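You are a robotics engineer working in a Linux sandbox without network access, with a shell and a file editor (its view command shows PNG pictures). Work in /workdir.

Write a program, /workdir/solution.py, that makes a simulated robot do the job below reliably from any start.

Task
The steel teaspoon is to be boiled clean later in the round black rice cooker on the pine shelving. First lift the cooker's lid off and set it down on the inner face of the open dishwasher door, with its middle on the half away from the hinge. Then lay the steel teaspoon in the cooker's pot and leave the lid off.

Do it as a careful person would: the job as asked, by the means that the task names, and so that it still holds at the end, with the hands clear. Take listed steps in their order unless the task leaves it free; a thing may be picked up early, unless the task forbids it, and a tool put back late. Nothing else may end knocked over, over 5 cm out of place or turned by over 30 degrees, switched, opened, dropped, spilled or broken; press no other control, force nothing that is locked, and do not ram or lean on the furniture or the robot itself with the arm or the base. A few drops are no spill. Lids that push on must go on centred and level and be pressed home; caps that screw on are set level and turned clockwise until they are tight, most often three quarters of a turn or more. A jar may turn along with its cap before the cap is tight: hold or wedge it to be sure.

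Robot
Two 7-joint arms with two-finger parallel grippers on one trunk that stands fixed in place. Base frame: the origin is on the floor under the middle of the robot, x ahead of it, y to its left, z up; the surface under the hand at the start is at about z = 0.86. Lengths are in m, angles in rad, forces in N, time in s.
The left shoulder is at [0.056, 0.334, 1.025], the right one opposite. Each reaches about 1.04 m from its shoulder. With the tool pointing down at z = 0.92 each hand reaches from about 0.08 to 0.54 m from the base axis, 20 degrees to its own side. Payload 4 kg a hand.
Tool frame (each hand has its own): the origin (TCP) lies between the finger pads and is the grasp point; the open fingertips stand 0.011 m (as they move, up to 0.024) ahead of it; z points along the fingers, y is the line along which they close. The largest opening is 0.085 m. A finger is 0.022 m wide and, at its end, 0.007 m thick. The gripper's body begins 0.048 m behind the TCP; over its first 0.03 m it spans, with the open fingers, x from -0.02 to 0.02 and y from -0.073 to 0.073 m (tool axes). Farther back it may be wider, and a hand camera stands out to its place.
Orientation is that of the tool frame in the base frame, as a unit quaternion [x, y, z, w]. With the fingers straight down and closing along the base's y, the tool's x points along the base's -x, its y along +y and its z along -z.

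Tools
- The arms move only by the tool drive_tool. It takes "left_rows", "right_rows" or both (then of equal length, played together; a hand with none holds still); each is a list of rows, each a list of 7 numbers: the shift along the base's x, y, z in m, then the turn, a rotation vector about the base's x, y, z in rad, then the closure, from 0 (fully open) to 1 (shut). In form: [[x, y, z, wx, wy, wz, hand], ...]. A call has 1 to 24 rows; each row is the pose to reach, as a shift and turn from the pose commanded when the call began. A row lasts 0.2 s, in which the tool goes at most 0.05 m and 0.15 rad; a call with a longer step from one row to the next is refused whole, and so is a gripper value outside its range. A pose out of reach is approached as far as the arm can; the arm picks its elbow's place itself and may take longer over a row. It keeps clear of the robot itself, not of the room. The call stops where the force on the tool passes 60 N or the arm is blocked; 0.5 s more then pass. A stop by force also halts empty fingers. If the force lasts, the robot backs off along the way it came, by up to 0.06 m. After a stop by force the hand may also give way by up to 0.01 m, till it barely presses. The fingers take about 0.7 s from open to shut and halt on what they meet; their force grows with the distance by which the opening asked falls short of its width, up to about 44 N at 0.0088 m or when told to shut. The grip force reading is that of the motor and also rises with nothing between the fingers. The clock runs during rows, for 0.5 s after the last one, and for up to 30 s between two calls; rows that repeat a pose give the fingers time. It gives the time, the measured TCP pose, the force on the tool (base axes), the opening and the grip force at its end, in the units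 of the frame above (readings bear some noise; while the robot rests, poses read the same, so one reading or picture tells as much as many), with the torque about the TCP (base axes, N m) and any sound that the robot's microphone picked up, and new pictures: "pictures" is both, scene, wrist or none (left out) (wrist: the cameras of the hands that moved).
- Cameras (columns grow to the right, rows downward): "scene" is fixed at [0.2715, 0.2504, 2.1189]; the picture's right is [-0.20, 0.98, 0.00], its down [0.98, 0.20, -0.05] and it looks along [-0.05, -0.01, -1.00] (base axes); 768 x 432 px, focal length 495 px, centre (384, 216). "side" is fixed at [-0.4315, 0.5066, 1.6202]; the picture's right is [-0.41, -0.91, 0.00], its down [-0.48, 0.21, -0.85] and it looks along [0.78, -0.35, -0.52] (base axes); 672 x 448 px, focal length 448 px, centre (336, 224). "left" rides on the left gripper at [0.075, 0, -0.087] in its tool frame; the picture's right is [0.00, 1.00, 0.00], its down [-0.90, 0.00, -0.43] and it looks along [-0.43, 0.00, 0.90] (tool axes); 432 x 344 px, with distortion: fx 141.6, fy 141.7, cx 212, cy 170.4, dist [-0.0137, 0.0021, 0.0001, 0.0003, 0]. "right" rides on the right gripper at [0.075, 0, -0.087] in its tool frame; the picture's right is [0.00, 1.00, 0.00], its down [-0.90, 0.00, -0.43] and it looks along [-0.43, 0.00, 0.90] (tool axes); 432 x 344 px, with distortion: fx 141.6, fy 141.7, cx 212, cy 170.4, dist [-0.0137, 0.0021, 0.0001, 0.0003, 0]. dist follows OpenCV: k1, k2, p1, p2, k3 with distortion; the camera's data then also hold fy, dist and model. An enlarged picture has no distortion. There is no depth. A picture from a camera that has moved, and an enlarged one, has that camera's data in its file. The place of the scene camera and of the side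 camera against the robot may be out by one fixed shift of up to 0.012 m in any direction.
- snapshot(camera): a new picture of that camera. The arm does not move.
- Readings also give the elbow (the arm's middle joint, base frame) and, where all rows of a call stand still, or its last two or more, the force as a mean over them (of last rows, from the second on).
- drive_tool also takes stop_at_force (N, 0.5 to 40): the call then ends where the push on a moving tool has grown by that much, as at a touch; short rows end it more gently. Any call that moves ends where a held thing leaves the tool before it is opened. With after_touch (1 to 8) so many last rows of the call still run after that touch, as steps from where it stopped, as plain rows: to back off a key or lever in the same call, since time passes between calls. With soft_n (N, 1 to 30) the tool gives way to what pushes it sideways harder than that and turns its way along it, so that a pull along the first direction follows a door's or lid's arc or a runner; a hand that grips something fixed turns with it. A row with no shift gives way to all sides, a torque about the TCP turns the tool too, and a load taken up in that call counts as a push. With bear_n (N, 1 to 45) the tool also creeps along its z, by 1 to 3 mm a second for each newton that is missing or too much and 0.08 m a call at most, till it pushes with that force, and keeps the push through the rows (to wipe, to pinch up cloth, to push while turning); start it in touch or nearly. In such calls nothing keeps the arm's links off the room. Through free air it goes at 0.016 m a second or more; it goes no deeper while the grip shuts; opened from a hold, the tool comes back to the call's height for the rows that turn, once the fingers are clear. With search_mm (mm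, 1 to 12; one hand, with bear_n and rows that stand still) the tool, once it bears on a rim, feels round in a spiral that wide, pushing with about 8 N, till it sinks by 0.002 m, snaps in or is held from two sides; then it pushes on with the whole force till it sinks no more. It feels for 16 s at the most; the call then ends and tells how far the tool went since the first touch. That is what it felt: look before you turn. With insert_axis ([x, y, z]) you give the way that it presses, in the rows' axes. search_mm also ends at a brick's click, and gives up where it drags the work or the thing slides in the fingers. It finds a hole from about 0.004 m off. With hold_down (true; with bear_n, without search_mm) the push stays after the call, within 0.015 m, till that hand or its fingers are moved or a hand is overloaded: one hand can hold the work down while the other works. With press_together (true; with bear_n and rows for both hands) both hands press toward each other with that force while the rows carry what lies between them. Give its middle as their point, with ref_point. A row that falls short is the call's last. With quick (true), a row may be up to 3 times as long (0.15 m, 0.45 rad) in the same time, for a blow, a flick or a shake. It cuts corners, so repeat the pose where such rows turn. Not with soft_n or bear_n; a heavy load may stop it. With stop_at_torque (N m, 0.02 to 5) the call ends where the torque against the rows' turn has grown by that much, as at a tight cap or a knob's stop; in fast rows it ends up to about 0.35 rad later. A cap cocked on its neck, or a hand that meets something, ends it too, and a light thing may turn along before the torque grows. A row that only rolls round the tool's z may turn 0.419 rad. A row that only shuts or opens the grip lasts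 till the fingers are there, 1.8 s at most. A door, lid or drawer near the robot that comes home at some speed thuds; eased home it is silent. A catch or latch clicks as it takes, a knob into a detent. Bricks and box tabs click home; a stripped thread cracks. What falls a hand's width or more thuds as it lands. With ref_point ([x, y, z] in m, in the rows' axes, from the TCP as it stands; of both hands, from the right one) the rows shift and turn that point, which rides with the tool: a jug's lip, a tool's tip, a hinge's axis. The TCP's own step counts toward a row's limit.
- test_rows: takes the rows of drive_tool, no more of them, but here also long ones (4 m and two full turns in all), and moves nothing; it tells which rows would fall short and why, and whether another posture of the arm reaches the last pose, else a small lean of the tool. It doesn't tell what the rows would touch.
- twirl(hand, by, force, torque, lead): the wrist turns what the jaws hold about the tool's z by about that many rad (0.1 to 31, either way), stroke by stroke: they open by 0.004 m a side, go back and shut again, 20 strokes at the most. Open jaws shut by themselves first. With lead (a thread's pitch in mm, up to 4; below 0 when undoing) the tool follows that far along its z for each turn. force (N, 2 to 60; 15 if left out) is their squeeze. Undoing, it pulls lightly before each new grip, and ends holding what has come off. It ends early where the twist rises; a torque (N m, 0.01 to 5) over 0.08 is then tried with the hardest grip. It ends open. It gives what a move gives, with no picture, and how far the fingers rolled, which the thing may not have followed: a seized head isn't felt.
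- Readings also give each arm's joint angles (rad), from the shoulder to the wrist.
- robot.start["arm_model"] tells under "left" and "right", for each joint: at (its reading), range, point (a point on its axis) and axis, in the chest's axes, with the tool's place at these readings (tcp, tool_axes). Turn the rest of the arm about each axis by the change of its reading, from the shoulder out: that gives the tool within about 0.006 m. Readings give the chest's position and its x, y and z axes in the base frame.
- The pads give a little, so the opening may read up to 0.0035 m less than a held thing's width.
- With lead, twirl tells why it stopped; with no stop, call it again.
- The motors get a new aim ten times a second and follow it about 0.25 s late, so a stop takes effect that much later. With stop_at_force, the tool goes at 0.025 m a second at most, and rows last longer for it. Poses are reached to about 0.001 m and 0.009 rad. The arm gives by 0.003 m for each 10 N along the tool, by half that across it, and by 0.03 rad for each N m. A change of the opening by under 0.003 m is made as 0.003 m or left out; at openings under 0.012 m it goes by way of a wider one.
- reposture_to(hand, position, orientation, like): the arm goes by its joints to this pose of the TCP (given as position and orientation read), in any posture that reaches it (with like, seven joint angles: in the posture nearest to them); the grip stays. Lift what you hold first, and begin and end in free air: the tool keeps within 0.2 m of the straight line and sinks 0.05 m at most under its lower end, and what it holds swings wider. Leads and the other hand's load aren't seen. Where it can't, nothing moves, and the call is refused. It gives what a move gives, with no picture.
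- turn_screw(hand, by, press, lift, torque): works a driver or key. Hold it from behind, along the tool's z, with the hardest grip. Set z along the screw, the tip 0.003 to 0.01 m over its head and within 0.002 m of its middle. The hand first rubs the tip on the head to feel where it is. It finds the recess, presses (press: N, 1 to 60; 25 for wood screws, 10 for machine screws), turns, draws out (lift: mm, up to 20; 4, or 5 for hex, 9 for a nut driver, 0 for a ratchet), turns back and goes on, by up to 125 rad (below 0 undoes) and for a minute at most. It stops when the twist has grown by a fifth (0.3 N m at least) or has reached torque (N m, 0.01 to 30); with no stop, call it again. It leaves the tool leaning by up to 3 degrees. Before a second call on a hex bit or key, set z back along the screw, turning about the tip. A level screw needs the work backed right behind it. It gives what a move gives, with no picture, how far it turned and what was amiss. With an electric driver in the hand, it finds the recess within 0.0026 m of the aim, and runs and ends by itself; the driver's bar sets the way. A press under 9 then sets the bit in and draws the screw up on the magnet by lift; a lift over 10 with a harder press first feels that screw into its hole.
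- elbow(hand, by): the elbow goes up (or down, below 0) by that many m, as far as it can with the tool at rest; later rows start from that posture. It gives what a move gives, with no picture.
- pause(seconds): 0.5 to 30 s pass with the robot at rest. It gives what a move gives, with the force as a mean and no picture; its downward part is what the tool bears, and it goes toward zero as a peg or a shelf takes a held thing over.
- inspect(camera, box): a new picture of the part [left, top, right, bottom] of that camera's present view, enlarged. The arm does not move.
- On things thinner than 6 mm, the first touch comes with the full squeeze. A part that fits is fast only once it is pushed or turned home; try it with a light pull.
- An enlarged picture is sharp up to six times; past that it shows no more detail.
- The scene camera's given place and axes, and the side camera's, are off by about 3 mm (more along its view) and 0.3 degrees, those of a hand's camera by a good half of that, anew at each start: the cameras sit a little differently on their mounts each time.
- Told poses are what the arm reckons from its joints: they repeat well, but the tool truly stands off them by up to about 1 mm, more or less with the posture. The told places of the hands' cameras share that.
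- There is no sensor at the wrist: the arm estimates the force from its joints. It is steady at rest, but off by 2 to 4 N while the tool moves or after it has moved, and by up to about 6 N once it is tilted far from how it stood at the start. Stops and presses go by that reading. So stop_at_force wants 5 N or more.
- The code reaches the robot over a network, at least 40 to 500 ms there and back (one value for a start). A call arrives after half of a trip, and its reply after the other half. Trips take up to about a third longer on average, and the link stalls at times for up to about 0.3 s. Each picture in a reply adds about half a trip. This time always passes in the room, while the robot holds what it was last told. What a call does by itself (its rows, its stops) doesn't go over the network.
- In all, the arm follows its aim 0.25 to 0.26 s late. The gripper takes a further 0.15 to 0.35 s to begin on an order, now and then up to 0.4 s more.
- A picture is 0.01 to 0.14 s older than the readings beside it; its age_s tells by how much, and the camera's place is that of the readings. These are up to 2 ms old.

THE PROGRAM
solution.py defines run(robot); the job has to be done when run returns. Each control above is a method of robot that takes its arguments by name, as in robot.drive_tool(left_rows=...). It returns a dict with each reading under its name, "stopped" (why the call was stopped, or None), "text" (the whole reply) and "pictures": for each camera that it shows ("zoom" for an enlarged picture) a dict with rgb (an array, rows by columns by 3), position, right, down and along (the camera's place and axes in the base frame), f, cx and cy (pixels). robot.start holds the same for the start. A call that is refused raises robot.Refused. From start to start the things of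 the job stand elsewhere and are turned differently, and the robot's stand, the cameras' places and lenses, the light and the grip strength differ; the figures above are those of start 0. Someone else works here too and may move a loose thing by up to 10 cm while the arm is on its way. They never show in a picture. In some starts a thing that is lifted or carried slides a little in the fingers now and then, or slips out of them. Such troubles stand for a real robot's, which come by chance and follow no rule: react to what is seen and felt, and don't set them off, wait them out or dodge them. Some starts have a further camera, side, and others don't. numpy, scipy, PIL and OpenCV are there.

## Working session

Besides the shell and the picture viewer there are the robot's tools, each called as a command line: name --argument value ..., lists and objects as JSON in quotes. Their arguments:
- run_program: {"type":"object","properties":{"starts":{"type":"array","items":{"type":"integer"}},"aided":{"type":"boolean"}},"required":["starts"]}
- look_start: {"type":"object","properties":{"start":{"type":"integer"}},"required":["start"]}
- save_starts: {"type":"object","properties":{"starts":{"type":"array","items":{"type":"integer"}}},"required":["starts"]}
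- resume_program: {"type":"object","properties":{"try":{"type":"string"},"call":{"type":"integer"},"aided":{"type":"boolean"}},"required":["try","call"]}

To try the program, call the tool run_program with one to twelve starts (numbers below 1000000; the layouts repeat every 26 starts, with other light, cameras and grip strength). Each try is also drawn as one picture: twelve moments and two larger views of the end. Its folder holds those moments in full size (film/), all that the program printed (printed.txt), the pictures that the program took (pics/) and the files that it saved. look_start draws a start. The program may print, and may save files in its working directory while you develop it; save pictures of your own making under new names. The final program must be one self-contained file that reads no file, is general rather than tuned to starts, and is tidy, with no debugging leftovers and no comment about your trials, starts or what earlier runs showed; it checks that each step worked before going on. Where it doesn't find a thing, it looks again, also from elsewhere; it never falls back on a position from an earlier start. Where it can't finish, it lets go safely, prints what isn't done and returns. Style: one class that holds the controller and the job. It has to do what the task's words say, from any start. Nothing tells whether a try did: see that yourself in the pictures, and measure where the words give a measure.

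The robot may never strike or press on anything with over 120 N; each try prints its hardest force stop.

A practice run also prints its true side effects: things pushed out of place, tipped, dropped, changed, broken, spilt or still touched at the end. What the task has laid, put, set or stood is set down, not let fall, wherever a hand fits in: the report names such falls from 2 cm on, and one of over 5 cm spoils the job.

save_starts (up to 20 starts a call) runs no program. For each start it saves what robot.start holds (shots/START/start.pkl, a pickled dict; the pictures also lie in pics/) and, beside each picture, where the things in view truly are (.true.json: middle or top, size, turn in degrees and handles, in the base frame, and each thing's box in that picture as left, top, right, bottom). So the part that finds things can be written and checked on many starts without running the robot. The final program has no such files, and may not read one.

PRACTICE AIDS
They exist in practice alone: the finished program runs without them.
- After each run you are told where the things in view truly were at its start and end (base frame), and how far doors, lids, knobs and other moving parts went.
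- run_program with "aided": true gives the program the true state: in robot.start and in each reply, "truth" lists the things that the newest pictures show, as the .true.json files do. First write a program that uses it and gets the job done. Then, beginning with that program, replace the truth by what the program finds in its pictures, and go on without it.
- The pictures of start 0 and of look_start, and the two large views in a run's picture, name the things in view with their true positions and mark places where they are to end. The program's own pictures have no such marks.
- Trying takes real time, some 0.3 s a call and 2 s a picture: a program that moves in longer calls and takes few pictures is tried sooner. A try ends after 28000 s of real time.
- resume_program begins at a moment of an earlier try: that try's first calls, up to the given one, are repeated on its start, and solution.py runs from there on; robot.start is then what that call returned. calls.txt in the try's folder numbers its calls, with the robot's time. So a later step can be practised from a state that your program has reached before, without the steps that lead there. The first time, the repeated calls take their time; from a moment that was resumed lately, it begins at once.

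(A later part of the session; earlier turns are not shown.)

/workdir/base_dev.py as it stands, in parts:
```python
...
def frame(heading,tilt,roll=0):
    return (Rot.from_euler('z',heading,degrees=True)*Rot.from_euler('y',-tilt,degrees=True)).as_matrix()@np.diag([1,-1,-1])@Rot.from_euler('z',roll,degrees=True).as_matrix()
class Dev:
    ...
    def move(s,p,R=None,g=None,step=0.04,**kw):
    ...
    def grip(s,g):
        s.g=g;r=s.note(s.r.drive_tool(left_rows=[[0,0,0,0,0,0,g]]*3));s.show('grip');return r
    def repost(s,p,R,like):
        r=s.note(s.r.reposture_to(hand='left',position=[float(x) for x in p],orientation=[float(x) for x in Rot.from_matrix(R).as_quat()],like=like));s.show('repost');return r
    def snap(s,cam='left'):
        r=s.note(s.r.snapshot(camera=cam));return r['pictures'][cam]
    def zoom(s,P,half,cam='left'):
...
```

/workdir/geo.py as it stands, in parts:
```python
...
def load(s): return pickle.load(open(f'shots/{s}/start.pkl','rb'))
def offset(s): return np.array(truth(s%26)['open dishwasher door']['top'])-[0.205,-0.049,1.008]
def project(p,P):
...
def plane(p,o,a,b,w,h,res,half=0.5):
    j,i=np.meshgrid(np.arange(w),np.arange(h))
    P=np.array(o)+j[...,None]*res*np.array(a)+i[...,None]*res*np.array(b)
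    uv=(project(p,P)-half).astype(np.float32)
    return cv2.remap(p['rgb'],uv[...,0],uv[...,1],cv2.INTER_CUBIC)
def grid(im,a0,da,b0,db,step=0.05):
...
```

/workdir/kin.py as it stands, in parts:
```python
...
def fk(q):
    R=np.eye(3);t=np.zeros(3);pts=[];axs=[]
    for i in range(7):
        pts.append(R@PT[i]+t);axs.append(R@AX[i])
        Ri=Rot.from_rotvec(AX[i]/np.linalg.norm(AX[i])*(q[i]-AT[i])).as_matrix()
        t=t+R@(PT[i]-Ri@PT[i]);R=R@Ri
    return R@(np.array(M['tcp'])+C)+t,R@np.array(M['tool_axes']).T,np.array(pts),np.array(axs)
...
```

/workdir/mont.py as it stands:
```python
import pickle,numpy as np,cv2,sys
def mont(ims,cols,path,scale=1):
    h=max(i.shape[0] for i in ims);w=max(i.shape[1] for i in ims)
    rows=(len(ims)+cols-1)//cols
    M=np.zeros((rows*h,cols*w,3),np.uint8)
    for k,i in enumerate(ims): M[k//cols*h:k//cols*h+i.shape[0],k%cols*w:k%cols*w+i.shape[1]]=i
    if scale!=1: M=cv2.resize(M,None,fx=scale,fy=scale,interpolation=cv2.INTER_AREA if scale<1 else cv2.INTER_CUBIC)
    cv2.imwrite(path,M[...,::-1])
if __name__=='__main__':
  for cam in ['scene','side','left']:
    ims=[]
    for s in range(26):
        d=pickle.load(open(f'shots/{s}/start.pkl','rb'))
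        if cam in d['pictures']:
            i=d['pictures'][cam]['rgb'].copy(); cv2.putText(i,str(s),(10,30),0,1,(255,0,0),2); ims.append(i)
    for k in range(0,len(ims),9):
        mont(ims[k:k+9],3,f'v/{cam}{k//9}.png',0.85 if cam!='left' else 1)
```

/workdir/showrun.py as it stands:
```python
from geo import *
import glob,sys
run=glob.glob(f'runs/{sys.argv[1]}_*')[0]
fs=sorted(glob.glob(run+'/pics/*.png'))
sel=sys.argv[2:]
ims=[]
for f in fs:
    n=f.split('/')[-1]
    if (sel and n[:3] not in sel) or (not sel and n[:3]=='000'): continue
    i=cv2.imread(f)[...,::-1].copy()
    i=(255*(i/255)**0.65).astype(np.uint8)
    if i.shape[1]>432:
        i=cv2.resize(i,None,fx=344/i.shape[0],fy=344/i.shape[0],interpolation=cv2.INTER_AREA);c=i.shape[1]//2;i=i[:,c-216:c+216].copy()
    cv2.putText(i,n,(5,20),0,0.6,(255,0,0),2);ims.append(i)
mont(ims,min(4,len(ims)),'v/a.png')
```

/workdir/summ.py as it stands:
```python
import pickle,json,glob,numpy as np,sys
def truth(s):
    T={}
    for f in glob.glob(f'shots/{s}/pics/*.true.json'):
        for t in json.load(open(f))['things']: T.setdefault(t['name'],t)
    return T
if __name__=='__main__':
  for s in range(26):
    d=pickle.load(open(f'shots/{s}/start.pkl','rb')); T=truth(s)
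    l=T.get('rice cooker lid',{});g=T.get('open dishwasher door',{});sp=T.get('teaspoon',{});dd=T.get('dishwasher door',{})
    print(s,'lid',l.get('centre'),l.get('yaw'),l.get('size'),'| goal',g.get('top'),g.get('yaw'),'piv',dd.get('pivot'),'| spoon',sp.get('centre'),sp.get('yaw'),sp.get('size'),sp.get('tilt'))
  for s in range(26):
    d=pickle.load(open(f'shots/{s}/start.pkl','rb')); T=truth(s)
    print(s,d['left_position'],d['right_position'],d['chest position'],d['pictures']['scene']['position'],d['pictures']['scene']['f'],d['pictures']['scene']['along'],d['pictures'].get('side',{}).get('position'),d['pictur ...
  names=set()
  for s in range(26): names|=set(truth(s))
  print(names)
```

resume_program --try "004_start0" --call 22 --aided true

```text
start 0: the program ran to its end; ended at 84 s after 32 calls; force stops 0; side effects: none; picture: runs/005_start0/film.png
truly, at the start (base frame, m): rice cooker lid middle [0.576, 0.324, 1.01], turned 41.0 degrees; open dishwasher door top [0.205, -0.049, 1.008], turned 0.0 degrees; teaspoon middle [0.301, 0.64, 1.085], turned -76.0 degrees; towel roll middle [0.566, -0.27, 1.051]; vinegar mister button middle [0.653, -0.38, 0.981], slid to -0.0 (shut 0.0, open 0.004); vinegar mister cap middle [0.653, -0.38, 0.978], turned -70.0 degrees; wooden scrubbing brush middle [0.49, -0.52, 0.907], turned 0.0 degrees; dishwasher door middle [0.281, -0.05, 0.987], turned to 89.0 degrees (shut 0.0, open 89.0); sump cover middle [0.535, -0.077, 0.987], turned 0.0 degrees; sugar jar middle [0.517, 0.312, 1.511], turned -90.0 degrees; rice jar middle [0.506, 0.442, 1.509], turned -90.0 degrees; water mister button middle [0.684, -0.429, 0.981], slid to -0.0 (shut 0.0, open 0.004); water mister cap middle [0.684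, -0.429, 0.978], turned -70.0 degrees; potted plant middle [0.024, 0.609, 1.185], turned 0.0 degrees; vinegar mister middle [0.653, -0.38, 0.915], turned -70.0 degrees; sugar jar clip middle [0.452, 0.312, 1.585], turned to -0.0 degrees (shut 0.0, open 80.0)
truly, at the end (base frame, m): rice cooker lid middle [0.226, -0.052, 1.041], turned -22.0 degrees; open dishwasher door top [0.205, -0.049, 1.008], turned 0.0 degrees; teaspoon middle [0.221, 0.68, 1.085], turned -75.0 degrees; cooker top [0.576, 0.324, 0.915], turned 41.0 degrees; rice cooker middle [0.576, 0.324, 0.922], turned 41.0 degrees; towel roll middle [0.566, -0.27, 1.051]; rice cooker cord middle [0.644, 0.484, 0.934]; turmeric jar lid middle [0.501, 0.263, 0.809], turned to -0.0 degrees (shut 0.0, open 150.0); dishwasher filter middle [0.535, 0.041, 0.98], turned 0.0 degrees; turmeric jar middle [0.497, 0.261, 0.766], turned -60.0 degrees; vinegar mister button middle [0.653, -0.38, 0.981], slid to -0.0 (shut 0.0, open 0.004); vinegar mister cap middle [0.653, -0.38, 0.978], turned -70.0 degrees; wooden scrubbing brush middle [0.49, -0.52, 0.907], turned 0.0 degrees; dishwasher door middle [0.281, -0.049, 0.987], turned to 89.0 degrees (shut 0.0, open 89.0); sump cover middle [0.535, -0.077, 0.987], turned 0.0 degrees; herbs jar middle [0.496, 0.178, 0.766], turned -70.0 degrees
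truly, parts that move: vinegar mister button slides from 0 (shut) to 4 (open) mm: -0 at the start, -0 to -0 on the way, -0 at the end; dishwasher door turns from 0 (shut) to 89 (open) degrees: 89 at the start, 89 to 89 on the way, 89 at the end; water mister button slides from 0 (shut) to 4 (open) mm: -0 at the start, -0 to -0 on the way, -0 at the end; sugar jar clip turns from 0 (shut) to 80 (open) degrees: -0 at the start, -0 to -0 on the way, -0 at the end; turmeric jar lid turns from 0 (shut) to 150 (open) degrees: -0 at the start, -0 to -0 on the way, -0 at the end; water tank slides from 0 (shut) to 200 (open) mm: 0 at the start, 0 to 0 on the way, 0 at the end; tub light button slides from 0 (shut) to 2 (open) mm: -0 at the start, -0 to -0 on the way, -0 at the end; chickpea jar lid turns from 0 (shut) to 150 (open) degrees: -0 at the start, -0 to -0 on the way, -0 at the end
gap 0.0 35.0 q [-1.854, 0.054, -1.326, 1.325, 0.031, 2.049, 0.55] el [0.0461, 0.3431, 1.445] None
move t 67.8 p [0.33, 0.3394, 1.1504] F [0.9, 0.4, -0.1] T [0.01, 0.21, -0.14] gap 0.0 34.7 q [-1.642, -0.745, -0.335, 2.049, -0.827, 1.632, 1.244] el [0.075, 0.0431, 1.3319] None
move t 69.9 p [0.56, 0.3242, 1.0592] F [-0.4, 1.5, -1.0] T [-0.02, 0.15, -0.07] gap 0.0 35.2 q [-2.117, -0.813, -1.218, 1.888, -1.285, 1.286, 1.086] el [0.213, 0.0601, 1.31] None
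move t 71.6 p [0.5753, 0.3244, 1.0002] F [-0.9, -0.2, 0.3] T [0.14, 0.05, 0.09] gap 0.0 34.8 q [-2.33, -0.918, -1.417, 1.644, -1.15, 1.454, 0.925] el [0.2851, 0.0769, 1.275] None
{'name': 'teaspoon', 'centre': [0.221, 0.68, 1.085], 'size': [0.14, 0.029, 0.014], 'yaw': -75.0, 'tilt': 5, 'foot_top_z': [1.077, 1.093], 'handles': [[0.216, 0.699, 1.085]]}
move t 77.3 p [0.576, 0.3238, 0.9413] F [0.0, 0.6, 0.3] T [0.13, 0.19, 0.1] gap 0.0 35.5 q [-2.34, -0.979, -1.497, 1.754, -1.241, 1.353, 0.997] el [0.2979, 0.0691, 1.2541] stopped in row 23 (left hand): the force on the tool changed by as much as was asked; the commanded pose now lies on the row's line, as far along as the tool got
{'name': 'teaspoon', 'centre': [0.221, 0.68, 1.085], 'size': [0.14, 0.029, 0.014], 'yaw': -75.0, 'tilt': 5, 'foot_top_z': [1.077, 1.093], 'handles': [[0.216, 0.699, 1.085]]}
grip t 79.8 p [0.576, 0.3237, 0.9413] F [-0.2, 0.4, -0.4] T [0.15, 0.09, 0.03] gap 0.0259 0.1 q [-2.34, -0.979, -1.497, 1.754, -1.241, 1.353, 0.998] el [0.2979, 0.0691, 1.2541] None
{'name': 'teaspoon', 'centre': [0.221, 0.68, 1.085], 'size': [0.14, 0.029, 0.014], 'yaw': -75.0, 'tilt': 5, 'foot_top_z': [1.077, 1.093], 'handles': [[0.216, 0.699, 1.085]]}
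move t 81.7 p [0.5496, 0.3238, 1.0602] F [-0.2, 1.1, -1.8] T [0.08, -0.23, -0.3] gap 0.0259 0.1 q [-2.053, -0.785, -1.19, 1.969, -1.312, 1.218, 1.136] el [0.1909, 0.0578, 1.3179] None
grip t 83.9 p [0.5498, 0.3239, 1.0598] F [-0.2, 1.2, -1.8] T [0.07, -0.23, -0.29] gap 0.0851 0.0 q [-2.054, -0.787, -1.192, 1.969, -1.312, 1.218, 1.134] el [0.1921, 0.058, 1.318] None
{'name': 'teaspoon', 'centre': [0.221, 0.68, 1.085], 'size': [0.14, 0.029, 0.014], 'yaw': -75.0, 'tilt': 5, 'foot_top_z': [1.077, 1.093], 'handles': [[0.216, 0.699, 1.085]]} {'name': 'cooker', 'top': [0.576, 0.324, 0.915], 'size': [0.119, 0.119], 'yaw': 41.0} {'name': 'rice cooker', 'centre': [0.576, 0.324, 0.922], 'size': [0.25, 0.196, 0.125], 'yaw': 41.0, 'tilt': 0, 'foot_top_z': [0.86, 0.985], 'handles': [[0.666, 0.403, 0.947], [0.486, 0.245, 0.947]]}
```

```bash
cd /workdir; head -14 runs/005_start0/printed.txt | cut -c1-200; python3 -c "
from geo import *
out=pickle.load(open('runs/005_start0/grip.pkl','rb'))
ims=[];r=0.0005
for k,ax in [(0,0),(2,1)]:
    p,t,R=out[k]
    i=plane(p,t-0.15*R[:,ax]-0.22*R[:,2],R[:,ax],R[:,2],600,520,r);i=(255*(i/255)**0.65).astype(np.uint8)
    ims.append(grid(i,-0.15,r,-0.22,r,0.02))
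mont(ims,2,'v/b.png')
"; ls runs/005_start0/pics/*.png | xargs -n1 basename | tr '\n' ' '
```

```text
move t 41.1 p [0.2697, 0.45, 1.2197] F [0.0, 0.3, -1.5] T [0.03, -0.24, -0.17] gap 0.0851 0.0 q [-0.099, -0.36, 0.213, 1.602, 0.129, 1.628, -0.194] el [-0.0859, 0.3209, 1.419] None
move t 44.1 p [0.3017, 0.6398, 1.1957] F [-1.5, -2.1, 1.2] T [0.42, -0.16, -0.01] gap 0.0851 0.0 q [-0.487, 0.225, 0.593, 1.15, -0.124, 1.812, -0.775] el [0.143, 0.381, 1.434] None
move t 45.6 p [0.3011, 0.6398, 1.1345] F [0.2, 0.3, 1.0] T [0.02, 0.28, 0.06] gap 0.0851 0.0 q [-0.464, 0.199, 0.581, 1.377, -0.112, 1.6, -0.777] el [0.1339, 0.3752, 1.437] None
move t 47.6 p [0.3004, 0.6399, 1.115] F [1.2, 0.4, 1.2] T [0.13, 0.17, 0.04] gap 0.0336 0.0 q [-0.457, 0.188, 0.578, 1.452, -0.106, 1.524, -0.789] el [0.131, 0.3719, 1.437] None
move t 49.3 p [0.301, 0.6402, 1.1027] F [0.1, -0.4, 1.1] T [0.13, 0.04, -0.2] gap 0.0336 0.1 q [-0.454, 0.199, 0.576, 1.48, -0.105, 1.494, -0.791] el [0.1349, 0.3738, 1.4371] None
grip t 51.2 p [0.301, 0.6402, 1.1026] F [0.1, -0.4, 1.1] T [0.14, 0.05, -0.24] gap 0.0 35.1 q [-0.454, 0.199, 0.576, 1.48, -0.105, 1.492, -0.791] el [0.1349, 0.3738, 1.4371] None
{'name': 'teaspoon', 'centre': [0.221, 0.68, 1.085], 'size': [0.14, 0.029, 0.014], 'yaw': -75.0, 'tilt': 5, 'foot_top_z': [1.077, 1.093], 'handles': [[0.216, 0.699, 1.085]]}
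move t 53.7 p [0.3011, 0.6403, 1.1623] F [-0.1, 0.4, -0.3] T [0.13, 0.1, -0.26] gap 0.0 35.4 q [-0.473, 0.204, 0.585, 1.285, -0.115, 1.689, -0.777] el [0.136, 0.3762, 1.436] None
{'name': 'teaspoon', 'centre': [0.221, 0.68, 1.085], 'size': [0.14, 0.029, 0.014], 'yaw': -75.0, 'tilt': 5, 'foot_top_z': [1.077, 1.093], 'handles': [[0.216, 0.699, 1.085]]}
move t 56.0 p [0.2491, 0.4493, 1.2203] F [1.1, 1.0, 0.5] T [0.05, 0.25, 0.0] gap 0.0 35.6 q [-0.187, -0.206, 0.265, 1.471, 0.058, 1.864, -0.759] el [-0.0241, 0.3199, 1.4371] None
move t 62.9 p [0.2493, 0.4499, 1.2196] F [1.3, -0.9, 1.1] T [0.31, 0.12, -0.06] gap 0.0 35.7 q [-1.984, 0.175, -1.627, 1.323, 0.093, 2.051, 0.379] el [0.022, 0.3859, 1.4401] None
move t 64.9 p [0.2498, 0.4505, 1.2179] F [1.4, -0.8, 0.7] T [0.38, 0.33, -0.1] gap 0.0 35.0 q [-1.854, 0.054, -1.326, 1.325, 0.031, 2.049, 0.55] el [0.0461, 0.3431, 1.445] None
move t 67.8 p [0.33, 0.3394, 1.1504] F [0.9, 0.4, -0.1] T [0.01, 0.21, -0.14] gap 0.0 34.7 q [-1.642, -0.745, -0.335, 2.049, -0.827, 1.632, 1.244] el [0.075, 0.0431, 1.3319] None
move t 69.9 p [0.56, 0.3242, 1.0592] F [-0.4, 1.5, -1.0] T [-0.02, 0.15, -0.07] gap 0.0 35.2 q [-2.117, -0.813, -1.218, 1.888, -1.285, 1.286, 1.086] el [0.213, 0.0601, 1.31] None
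030_side.png 034_zoom.png 036_zoom.png 038_zoom.png 042_left.png 044_left.png 049_zoom.png 050_zoom.png 052_zoom.png 056_left.png 058_left.png 061_left.png 062_zoom.png 064_left.png 068_zoom.png 
```

View /workdir/v/b.png

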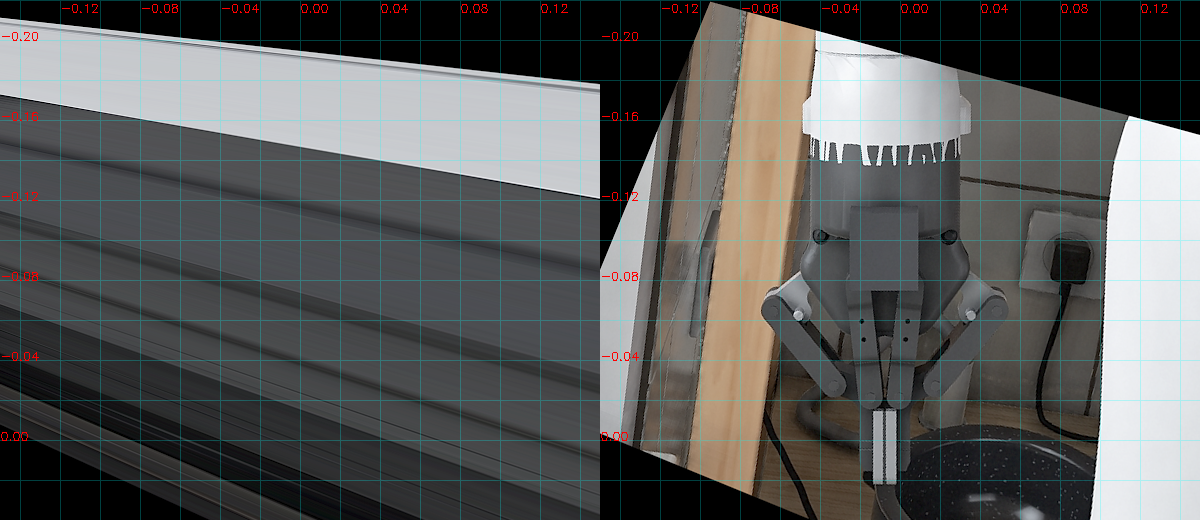

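```bash
cd /workdir; python3 showrun.py 005 034 036 038 042 049 050 062 068
```

```text
(no output)
```

View /workdir/v/a.png

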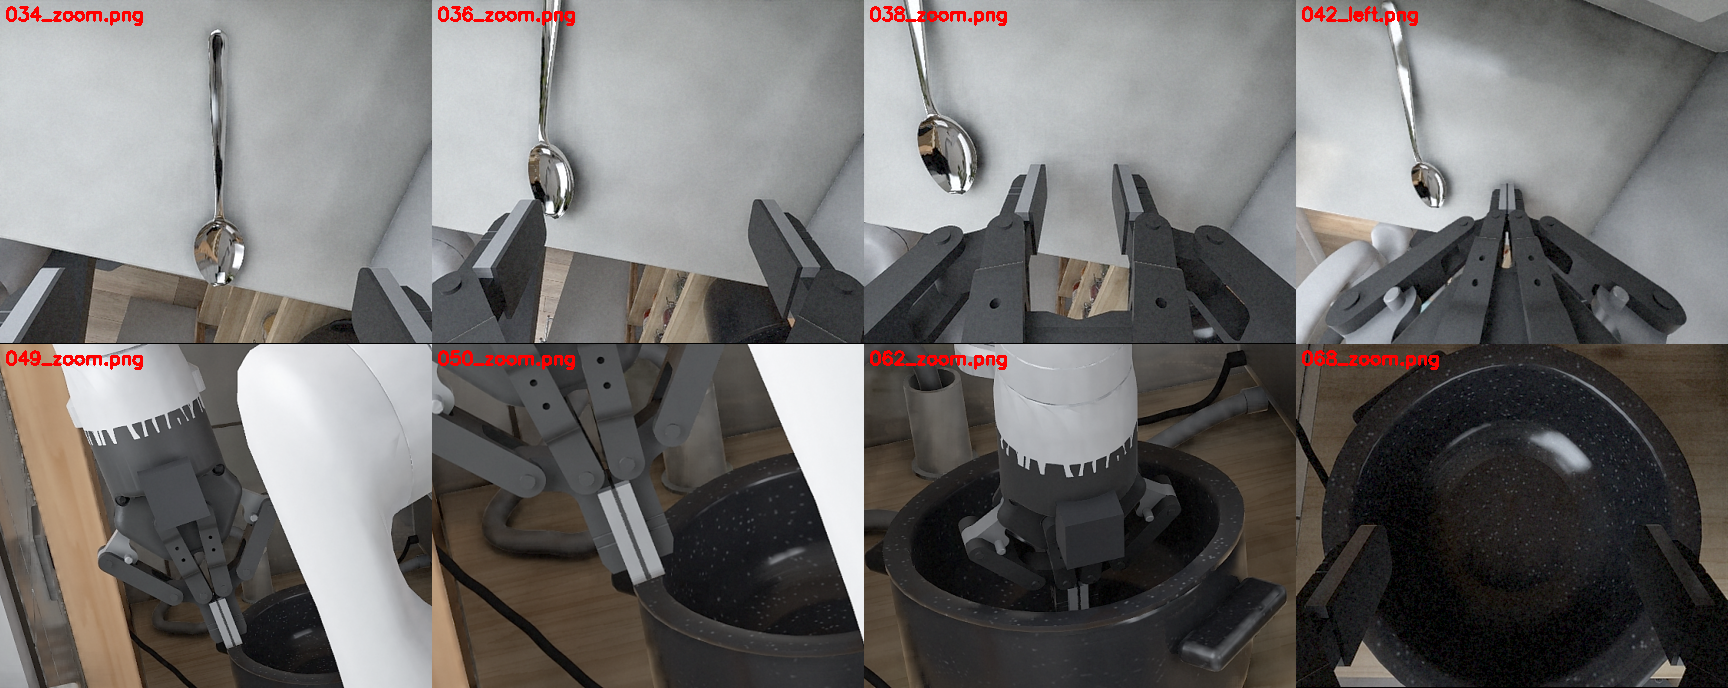

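```bash
cd /workdir; cat base_dev.py > solution.py; cat >> solution.py <<'E'
def run(robot):
    d=Dev(robot)
    robot.start.setdefault('pictures',{})['side']=d.snap('side')
    out=[]
    P=np.array([0.33,0.42,1.12])
    c=robot.start['pictures']['side']['position'];y=-(c-P-[0,0,0.07]);y/=np.linalg.norm(y)
    x=np.cross(y,[0,0,-1]);x/=np.linalg.norm(x);R=np.array([x,y,np.cross(x,y)]).T
    d.move(P,frame(80,0))
    out.append((d.zoom(d.p-d.R[:,2]*0.07,0.12,'side'),d.p,d.R))
    d.move([0.27,0.62,1.2],frame(85,0),g=0)
    out.append((d.zoom(d.p-d.R[:,2]*0.07,0.12,'side'),d.p,d.R))
    out.append((d.snap(),d.p,d.R))
    out.append((d.zoom([0.36,0.72,1.078],0.13),d.p,d.R))
    d.move([0.28,0.62,1.2],frame(55,35))
    out.append((d.snap(),d.p,d.R))
    d.move([0.28,0.66,1.25],frame(70,75))
    out.append((d.snap(),d.p,d.R))
    d.move([0.34,0.60,1.25],frame(60,75))
    out.append((d.snap(),d.p,d.R))
    pickle.dump(out,open('grip.pkl','wb'))
E
```

```text
(no output)
```

resume_program --try "004_start0" --call 22 --aided true

```text
start 0: the program ran to its end; ended at 54 s after 13 calls; force stops 0; side effects: none; picture: runs/006_start0/film.png
truly, at the start (base frame, m): rice cooker lid middle [0.576, 0.324, 1.01], turned 41.0 degrees; open dishwasher door top [0.205, -0.049, 1.008], turned 0.0 degrees; teaspoon middle [0.301, 0.64, 1.085], turned -76.0 degrees; towel roll middle [0.566, -0.27, 1.051]; vinegar mister button middle [0.653, -0.38, 0.981], slid to -0.0 (shut 0.0, open 0.004); vinegar mister cap middle [0.653, -0.38, 0.978], turned -70.0 degrees; wooden scrubbing brush middle [0.49, -0.52, 0.907], turned 0.0 degrees; dishwasher door middle [0.281, -0.05, 0.987], turned to 89.0 degrees (shut 0.0, open 89.0); sump cover middle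 [0.535, -0.077, 0.987], turned 0.0 degrees; sugar jar middle [0.517, 0.312, 1.511], turned -90.0 degrees; rice jar middle [0.506, 0.442, 1.509], turned -90.0 degrees; water mister button middle [0.684, -0.429, 0.981], slid to -0.0 (shut 0.0, open 0.004); water mister cap middle [0.684, -0.429, 0.978], turned -70.0 degrees; potted plant middle [0.024, 0.609, 1.185], turned 0.0 degrees; vinegar mister middle [0.653, -0.38, 0.915], turned -70.0 degrees; sugar jar clip middle [0.452, 0.312, 1.585], turned to -0.0 degrees (shut 0.0, open 80.0)
truly, at the end (base frame, m): rice cooker lid middle [0.226, -0.052, 1.041], turned -22.0 degrees; open dishwasher door top [0.205, -0.049, 1.008], turned 0.0 degrees; teaspoon middle [0.301, 0.64, 1.085], turned -76.0 degrees; towel roll middle [0.566, -0.27, 1.051]; potted plant middle [0.024, 0.609, 1.185], turned 0.0 degrees; vinegar mister button middle [0.653, -0.38, 0.981], slid to -0.0 (shut 0.0, open 0.004); vinegar mister cap middle [0.653, -0.38, 0.978], turned -70.0 degrees; wooden scrubbing brush middle [0.49, -0.52, 0.907], turned 0.0 degrees; dishwasher door middle [0.281, -0.049, 0.987], turned to 89.0 degrees (shut 0.0, open 89.0); rice jar middle [0.506, 0.442, 1.509], turned -90.0 degrees; sump cover middle [0.535, -0.077, 0.987], turned 0.0 degrees; water mister button middle [0.684, -0.429, 0.981], slid to -0.0 (shut 0.0, open 0.004); water mister cap middle [0.684, -0.429, 0.978], turned -70.0 degrees; vinegar mister middle [0.653, -0.38, 0.915], turned -70.0 degrees; tub light button middle [0.479, -0.034, 1.336], slid to -0.0 (shut 0.0, open 0.002); water tank middle [0.527, -0.049, 0.905], slid to 0.0 (shut 0.0, open 0.2)
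truly, parts that move: vinegar mister button slides from 0 (shut) to 4 (open) mm: -0 at the start, -0 to -0 on the way, -0 at the end; dishwasher door turns from 0 (shut) to 89 (open) degrees: 89 at the start, 89 to 89 on the way, 89 at the end; water mister button slides from 0 (shut) to 4 (open) mm: -0 at the start, -0 to -0 on the way, -0 at the end; sugar jar clip turns from 0 (shut) to 80 (open) degrees: -0 at the start, -0 to -0 on the way, -0 at the end; tub light button slides from 0 (shut) to 2 (open) mm: -0 at the start, -0 to -0 on the way, -0 at the end; water tank slides from 0 (shut) to 200 (open) mm: 0 at the start, 0 to 0 on the way, 0 at the end
move t 42.3 p [0.3305, 0.4198, 1.1197] F [0.5, -0.6, 1.3] T [0.21, -0.06, 0.01] gap 0.0851 0.0 q [-0.438, -0.065, -0.11, 1.684, -0.002, 1.524, -1.075] el [0.0321, 0.3229, 1.445] None
move t 45.4 p [0.2701, 0.6196, 1.2006] F [0.4, -0.8, -0.5] T [0.29, 0.0, -0.01] gap 0.0851 0.0 q [-0.74, 0.119, 0.255, 1.237, -0.035, 1.791, -0.489] el [0.094, 0.369, 1.442] None
move t 49.4 p [0.2801, 0.6203, 1.199] F [0.0, 0.4, -1.7] T [0.16, -0.17, -0.25] gap 0.0851 0.0 q [-0.62, -0.319, 0.164, 1.801, 0.171, 1.051, -0.209] el [-0.0501, 0.2582, 1.425] None
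move t 51.8 p [0.2797, 0.6599, 1.2508] F [-1.5, -0.2, -5.1] T [0.8, -0.36, -0.36] gap 0.0851 0.0 q [-1.428, -0.552, -0.461, 2.238, 0.73, 0.185, -0.997] el [0.022, 0.1099, 1.382] None
move t 53.5 p [0.339, 0.5999, 1.2497] F [-2.2, 0.2, -4.3] T [0.41, -0.44, -0.43] gap 0.0851 0.1 q [-1.243, -0.579, -0.499, 2.231, 0.668, 0.232, -0.976] el [-0.0211, 0.1118, 1.3751] None
```

```bash
cd /workdir; python3 -c "
from geo import *
out=pickle.load(open('runs/006_start0/grip.pkl','rb'))
ims=[];r=0.0005
for k in [0,1]:
    p,t,R=out[k]
    i=plane(p,t-0.15*R[:,0]-0.22*R[:,2],R[:,0],R[:,2],600,520,r);i=(255*(i/255)**0.65).astype(np.uint8)
    ims.append(grid(i,-0.15,r,-0.22,r,0.02))
r=0.0008
for k in [2,4]:
    ims.append(grid(plane(out[k][0],[0.5,0.95,1.078],[0,-1,0],[-1,0,0],600,520,r),0.95,-r,0.5,-r,0.02))
for k in [5,6]: ims.append(cv2.resize(out[k][0]['rgb'],None,fx=600/432,fy=600/432))
mont(ims,3,'v/b.png')
"
```

```text
(no output)
```

View /workdir/v/b.png

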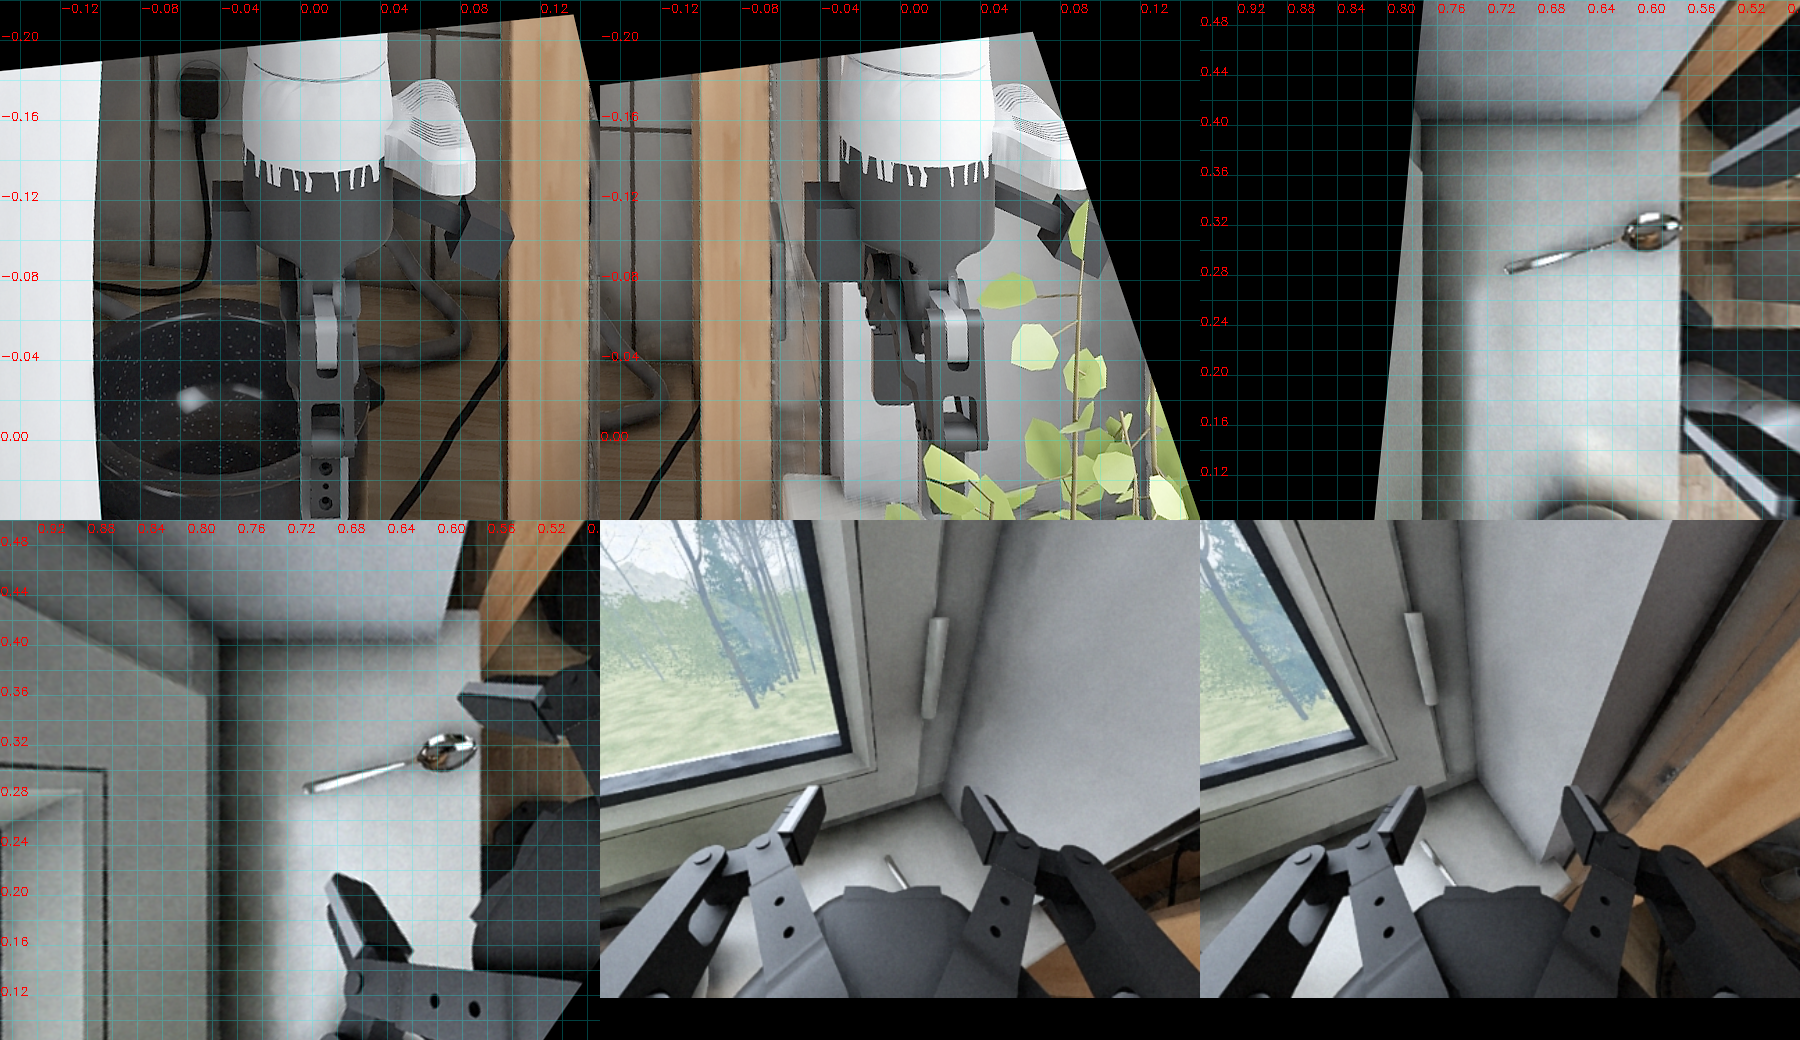

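```bash
cd /workdir; cat >> geo.py <<'E'
def ray(p,uv):
    K=np.array([[p['f'],0,p['cx']],[0,p.get('fy',p['f']),p['cy']],[0,0,1]])
    x,y=cv2.undistortPoints(np.array([[uv]],float),K,np.array(p.get('dist',np.zeros(5)),float))[0,0]
    d=p['along']+x*p['right']+y*p['down'];return d/np.linalg.norm(d)
def tri(obs):
    A=np.zeros((3,3));b=np.zeros(3)
    for p,uv in obs:
        d=ray(p,uv);M=np.eye(3)-np.outer(d,d);A+=M;b+=M@p['position']
    P=np.linalg.solve(A,b);return P.round(3),[np.round(project(p,P)-uv,1) for p,uv in obs]
E
python3 -c "
from geo import *
out=pickle.load(open('runs/006_start0/grip.pkl','rb'))
k=432/600
for n,a,b in [('hinge top',(340,98),(213,93)),('hinge bot',(329,198),(231,185)),('sash line',(277,251),(197,240)),('glass',(240,213),(152,205)),('corner',(343,275),(277,256))]:
    print(n,tri([(out[5][0],np.array(a)*k),(out[6][0],np.array(b)*k)]))
for s in range(26):
    T=truth(s);o=offset(s);c=np.array(T['teaspoon']['centre'])-o;y=T['teaspoon']['yaw'];u=np.array([np.cos(np.radians(y)),np.sin(np.radians(y))])
    print(s,o[:2].round(2),c[:2].round(3),y,'bowl',(c[:2]+0.07*u).round(3),'end',(c[:2]-0.07*u).round(3),'lid',(np.array(T['rice cooker lid']['centre'])-o)[:2].round(3))
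import json
def rd(f):
    p={k:(np.array(v) if isinstance(v,list) else v) for k,v in json.load(open(f+'.json')).items()};p['rgb']=cv2.imread(f+'.png')[...,::-1].copy();return p
r=0.00015;ims=[]
p=rd('runs/005_start0/pics/034_zoom');u=np.array([np.cos(np.radians(-76)),np.sin(np.radians(-76)),0]);v=np.array([u[1],-u[0],0])
ims.append(grid(plane(p,np.array([0.301,0.64,1.087])-0.08*u-0.025*v,u,v,1066,333,r),-0.08,r,-0.025,r,0.005))
mont(ims,1,'v/b.png')
"
```

```text
hinge top (array([0.349, 0.751, 1.33 ]), [array([-0. ,  0.3]), array([-0.1, -0.3])])
hinge bot (array([0.346, 0.744, 1.251]), [array([-0.1,  0.2]), array([ 0. , -0.2])])
sash line (array([0.294, 0.758, 1.185]), [array([ 0., -0.]), array([-0.,  0.])])
glass (array([0.263, 0.786, 1.228]), [array([ 0.2, -0.6]), array([-0.2,  0.6])])
corner (array([0.396, 0.756, 1.102]), [array([ 0.4, -0.9]), array([-0.3,  0.8])])
0 [0. 0.] [0.301 0.64 ] -76.0 bowl [0.318 0.572] end [0.284 0.708] lid [0.576 0.324]
1 [0. 0.] [0.257 0.677] -118.0 bowl [0.224 0.615] end [0.29  0.739] lid [0.603 0.328]
2 [0. 0.] [0.33  0.589] 169.0 bowl [0.261 0.602] end [0.399 0.576] lid [0.633 0.395]
3 [0. 0.] [0.306 0.621] 45.0 bowl [0.355 0.67 ] end [0.257 0.572] lid [0.623 0.269]
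4 [0. 0.] [0.28  0.705] -79.0 bowl [0.293 0.636] end [0.267 0.774] lid [0.596 0.381]
5 [0. 0.] [0.248 0.647] -52.0 bowl [0.291 0.592] end [0.205 0.702] lid [0.62 0.32]
6 [0. 0.] [0.245 0.706] 112.0 bowl [0.219 0.771] end [0.271 0.641] lid [0.628 0.381]
7 [0.   0.05] [0.341 0.595] 150.0 bowl [0.28 0.63] end [0.402 0.56 ] lid [0.613 0.402]
8 [0. 0.] [0.293 0.661] -120.0 bowl [0.258 0.6  ] end [0.328 0.722] lid [0.583 0.424]
9 [0. 0.] [0.258 0.681] 45.0 bowl [0.307 0.73 ] end [0.209 0.632] lid [0.563 0.395]
10 [0.   0.05] [0.306 0.69 ] -51.0 bowl [0.35  0.636] end [0.262 0.744] lid [0.551 0.302]
11 [0. 0.] [0.25  0.694] 118.0 bowl [0.217 0.756] end [0.283 0.632] lid [0.653 0.389]
12 [0. 0.] [0.311 0.621] 141.0 bowl [0.257 0.665] end [0.365 0.577] lid [0.587 0.31 ]
13 [0.05 0.05] [0.34  0.698] 119.0 bowl [0.306 0.759] end [0.374 0.637] lid [0.567 0.315]
14 [0. 0.] [0.232 0.61 ] -107.0 bowl [0.212 0.543] end [0.252 0.677] lid [0.621 0.39 ]
15 [0. 0.] [0.277 0.608] 102.0 bowl [0.262 0.676] end [0.292 0.54 ] lid [0.571 0.312]
16 [0.05 0.05] [0.269 0.685] 153.0 bowl [0.207 0.717] end [0.331 0.653] lid [0.594 0.392]
17 [0.05 0.05] [0.255 0.666] -23.0 bowl [0.319 0.639] end [0.191 0.693] lid [0.581 0.32 ]
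18 [0. 0.] [0.316 0.712] 131.0 bowl [0.27  0.765] end [0.362 0.659] lid [0.606 0.429]
19 [0.05 0.05] [0.291 0.6  ] 42.0 bowl [0.343 0.647] end [0.239 0.553] lid [0.603 0.287]
20 [0.   0.05] [0.273 0.694] 129.0 bowl [0.229 0.748] end [0.317 0.64 ] lid [0.606 0.391]
21 [0. 0.] [0.335 0.702] 146.0 bowl [0.277 0.741] end [0.393 0.663] lid [0.559 0.422]
22 [0. 0.] [0.26  0.697] 104.0 bowl [0.243 0.765] end [0.277 0.629] lid [0.613 0.414]
23 [0.   0.05] [0.346 0.692] 111.0 bowl [0.321 0.757] end [0.371 0.627] lid [0.629 0.363]
24 [0.15 0.05] [0.262 0.608] 112.0 bowl [0.236 0.673] end [0.288 0.543] lid [0.685 0.371]
25 [0.   0.05] [0.255 0.694] -84.0 bowl [0.262 0.624] end [0.248 0.764] lid [0.584 0.317]
```

View /workdir/v/b.png

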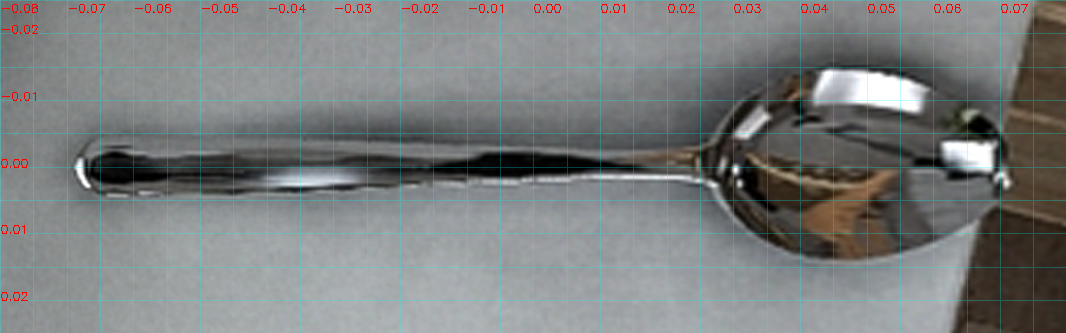

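```bash
cd /workdir
python3 - <<'E'
from kin import *
from geo import load
np.set_printoptions(precision=3,suppress=True,linewidth=150)
qh=np.array([0.01,-0.555,0.005,1.71,0.007,1.466,0])
for s in range(26):
    q0=np.array(load(s)['left_joint angles']);A=[]
    for t in np.linspace(0,1,30):
        p,R,pts,_=fk(q0+(qh-q0)*t);A.append(np.r_[p,p+R@[0.097,0,-0.1],pts[3],pts[5]])
    A=np.array(A)
    if s in(0,4,12,15,20,23):print(s,A.min(0),A.max(0),sep='\n')
E
cat base_dev.py > solution.py; cat >> solution.py <<'E'
def run(robot):
    d=Dev(robot);d.show=lambda t:None;out={}
    d.repost([0.28,0.33,1.24],frame(0,30),[0,-0.5,0,1.7,0,1.4,0])
    out['home']=d.snap()
    o=np.array(d.truth['open dishwasher door']['top'])-[0.205,-0.049,1.008]
    L=np.array(d.truth['rice cooker lid']['handles'][0])
    d.move(o+[0.27,0.15,1.2],frame(-50,28));out['door']=d.snap()
    d.move(o+[0.42,0.33,1.15],frame(0,42));out['shelf']=d.zoom(o+[0.6,0.33,0.985],0.2)
    d.move(L+[-0.05,0,0.055],frame(0,42));out['lid']=d.zoom(L+[0,0,-0.048],0.115)
    d.move(o+[0.36,0.35,1.17],frame(0,38))
    d.move(o+[0.27,0.54,1.21],frame(65,25));out['sill']=d.zoom(o+[0.29,0.66,1.085],0.16)
    out['truth']=d.truth
    pickle.dump(out,open('views.pkl','wb'))
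E
```

```text
0
[ 0.263  0.33   1.24   0.166  0.329  1.338 -0.161  0.26   1.382  0.126  0.318  1.509]
[ 0.28   0.378  1.248  0.316  0.439  1.376 -0.005  0.338  1.436  0.262  0.378  1.558]
4
[ 0.276  0.33   1.241  0.211  0.267  1.342 -0.161  0.338  1.382  0.126  0.33   1.509]
[0.312 0.351 1.248 0.314 0.337 1.377 0.065 0.484 1.42  0.313 0.39  1.557]
12
[ 0.276  0.33   1.241  0.214  0.267  1.343 -0.161  0.338  1.382  0.126  0.33   1.509]
[0.316 0.351 1.25  0.314 0.335 1.378 0.076 0.492 1.417 0.316 0.392 1.558]
15
[ 0.274  0.326  1.241  0.199  0.329  1.342 -0.161  0.184  1.382  0.126  0.28   1.509]
[0.298 0.351 1.248 0.314 0.407 1.377 0.06  0.338 1.423 0.297 0.351 1.558]
20
[ 0.28   0.33   1.223  0.278  0.329  1.301 -0.161  0.276  1.382  0.126  0.33   1.509]
[0.375 0.407 1.248 0.344 0.512 1.376 0.108 0.38  1.446 0.374 0.454 1.558]
23
[ 0.274  0.317  1.241  0.211  0.329  1.343 -0.161  0.171  1.382  0.126  0.268  1.509]
[0.312 0.338 1.248 0.314 0.397 1.378 0.075 0.338 1.419 0.312 0.335 1.558]
```

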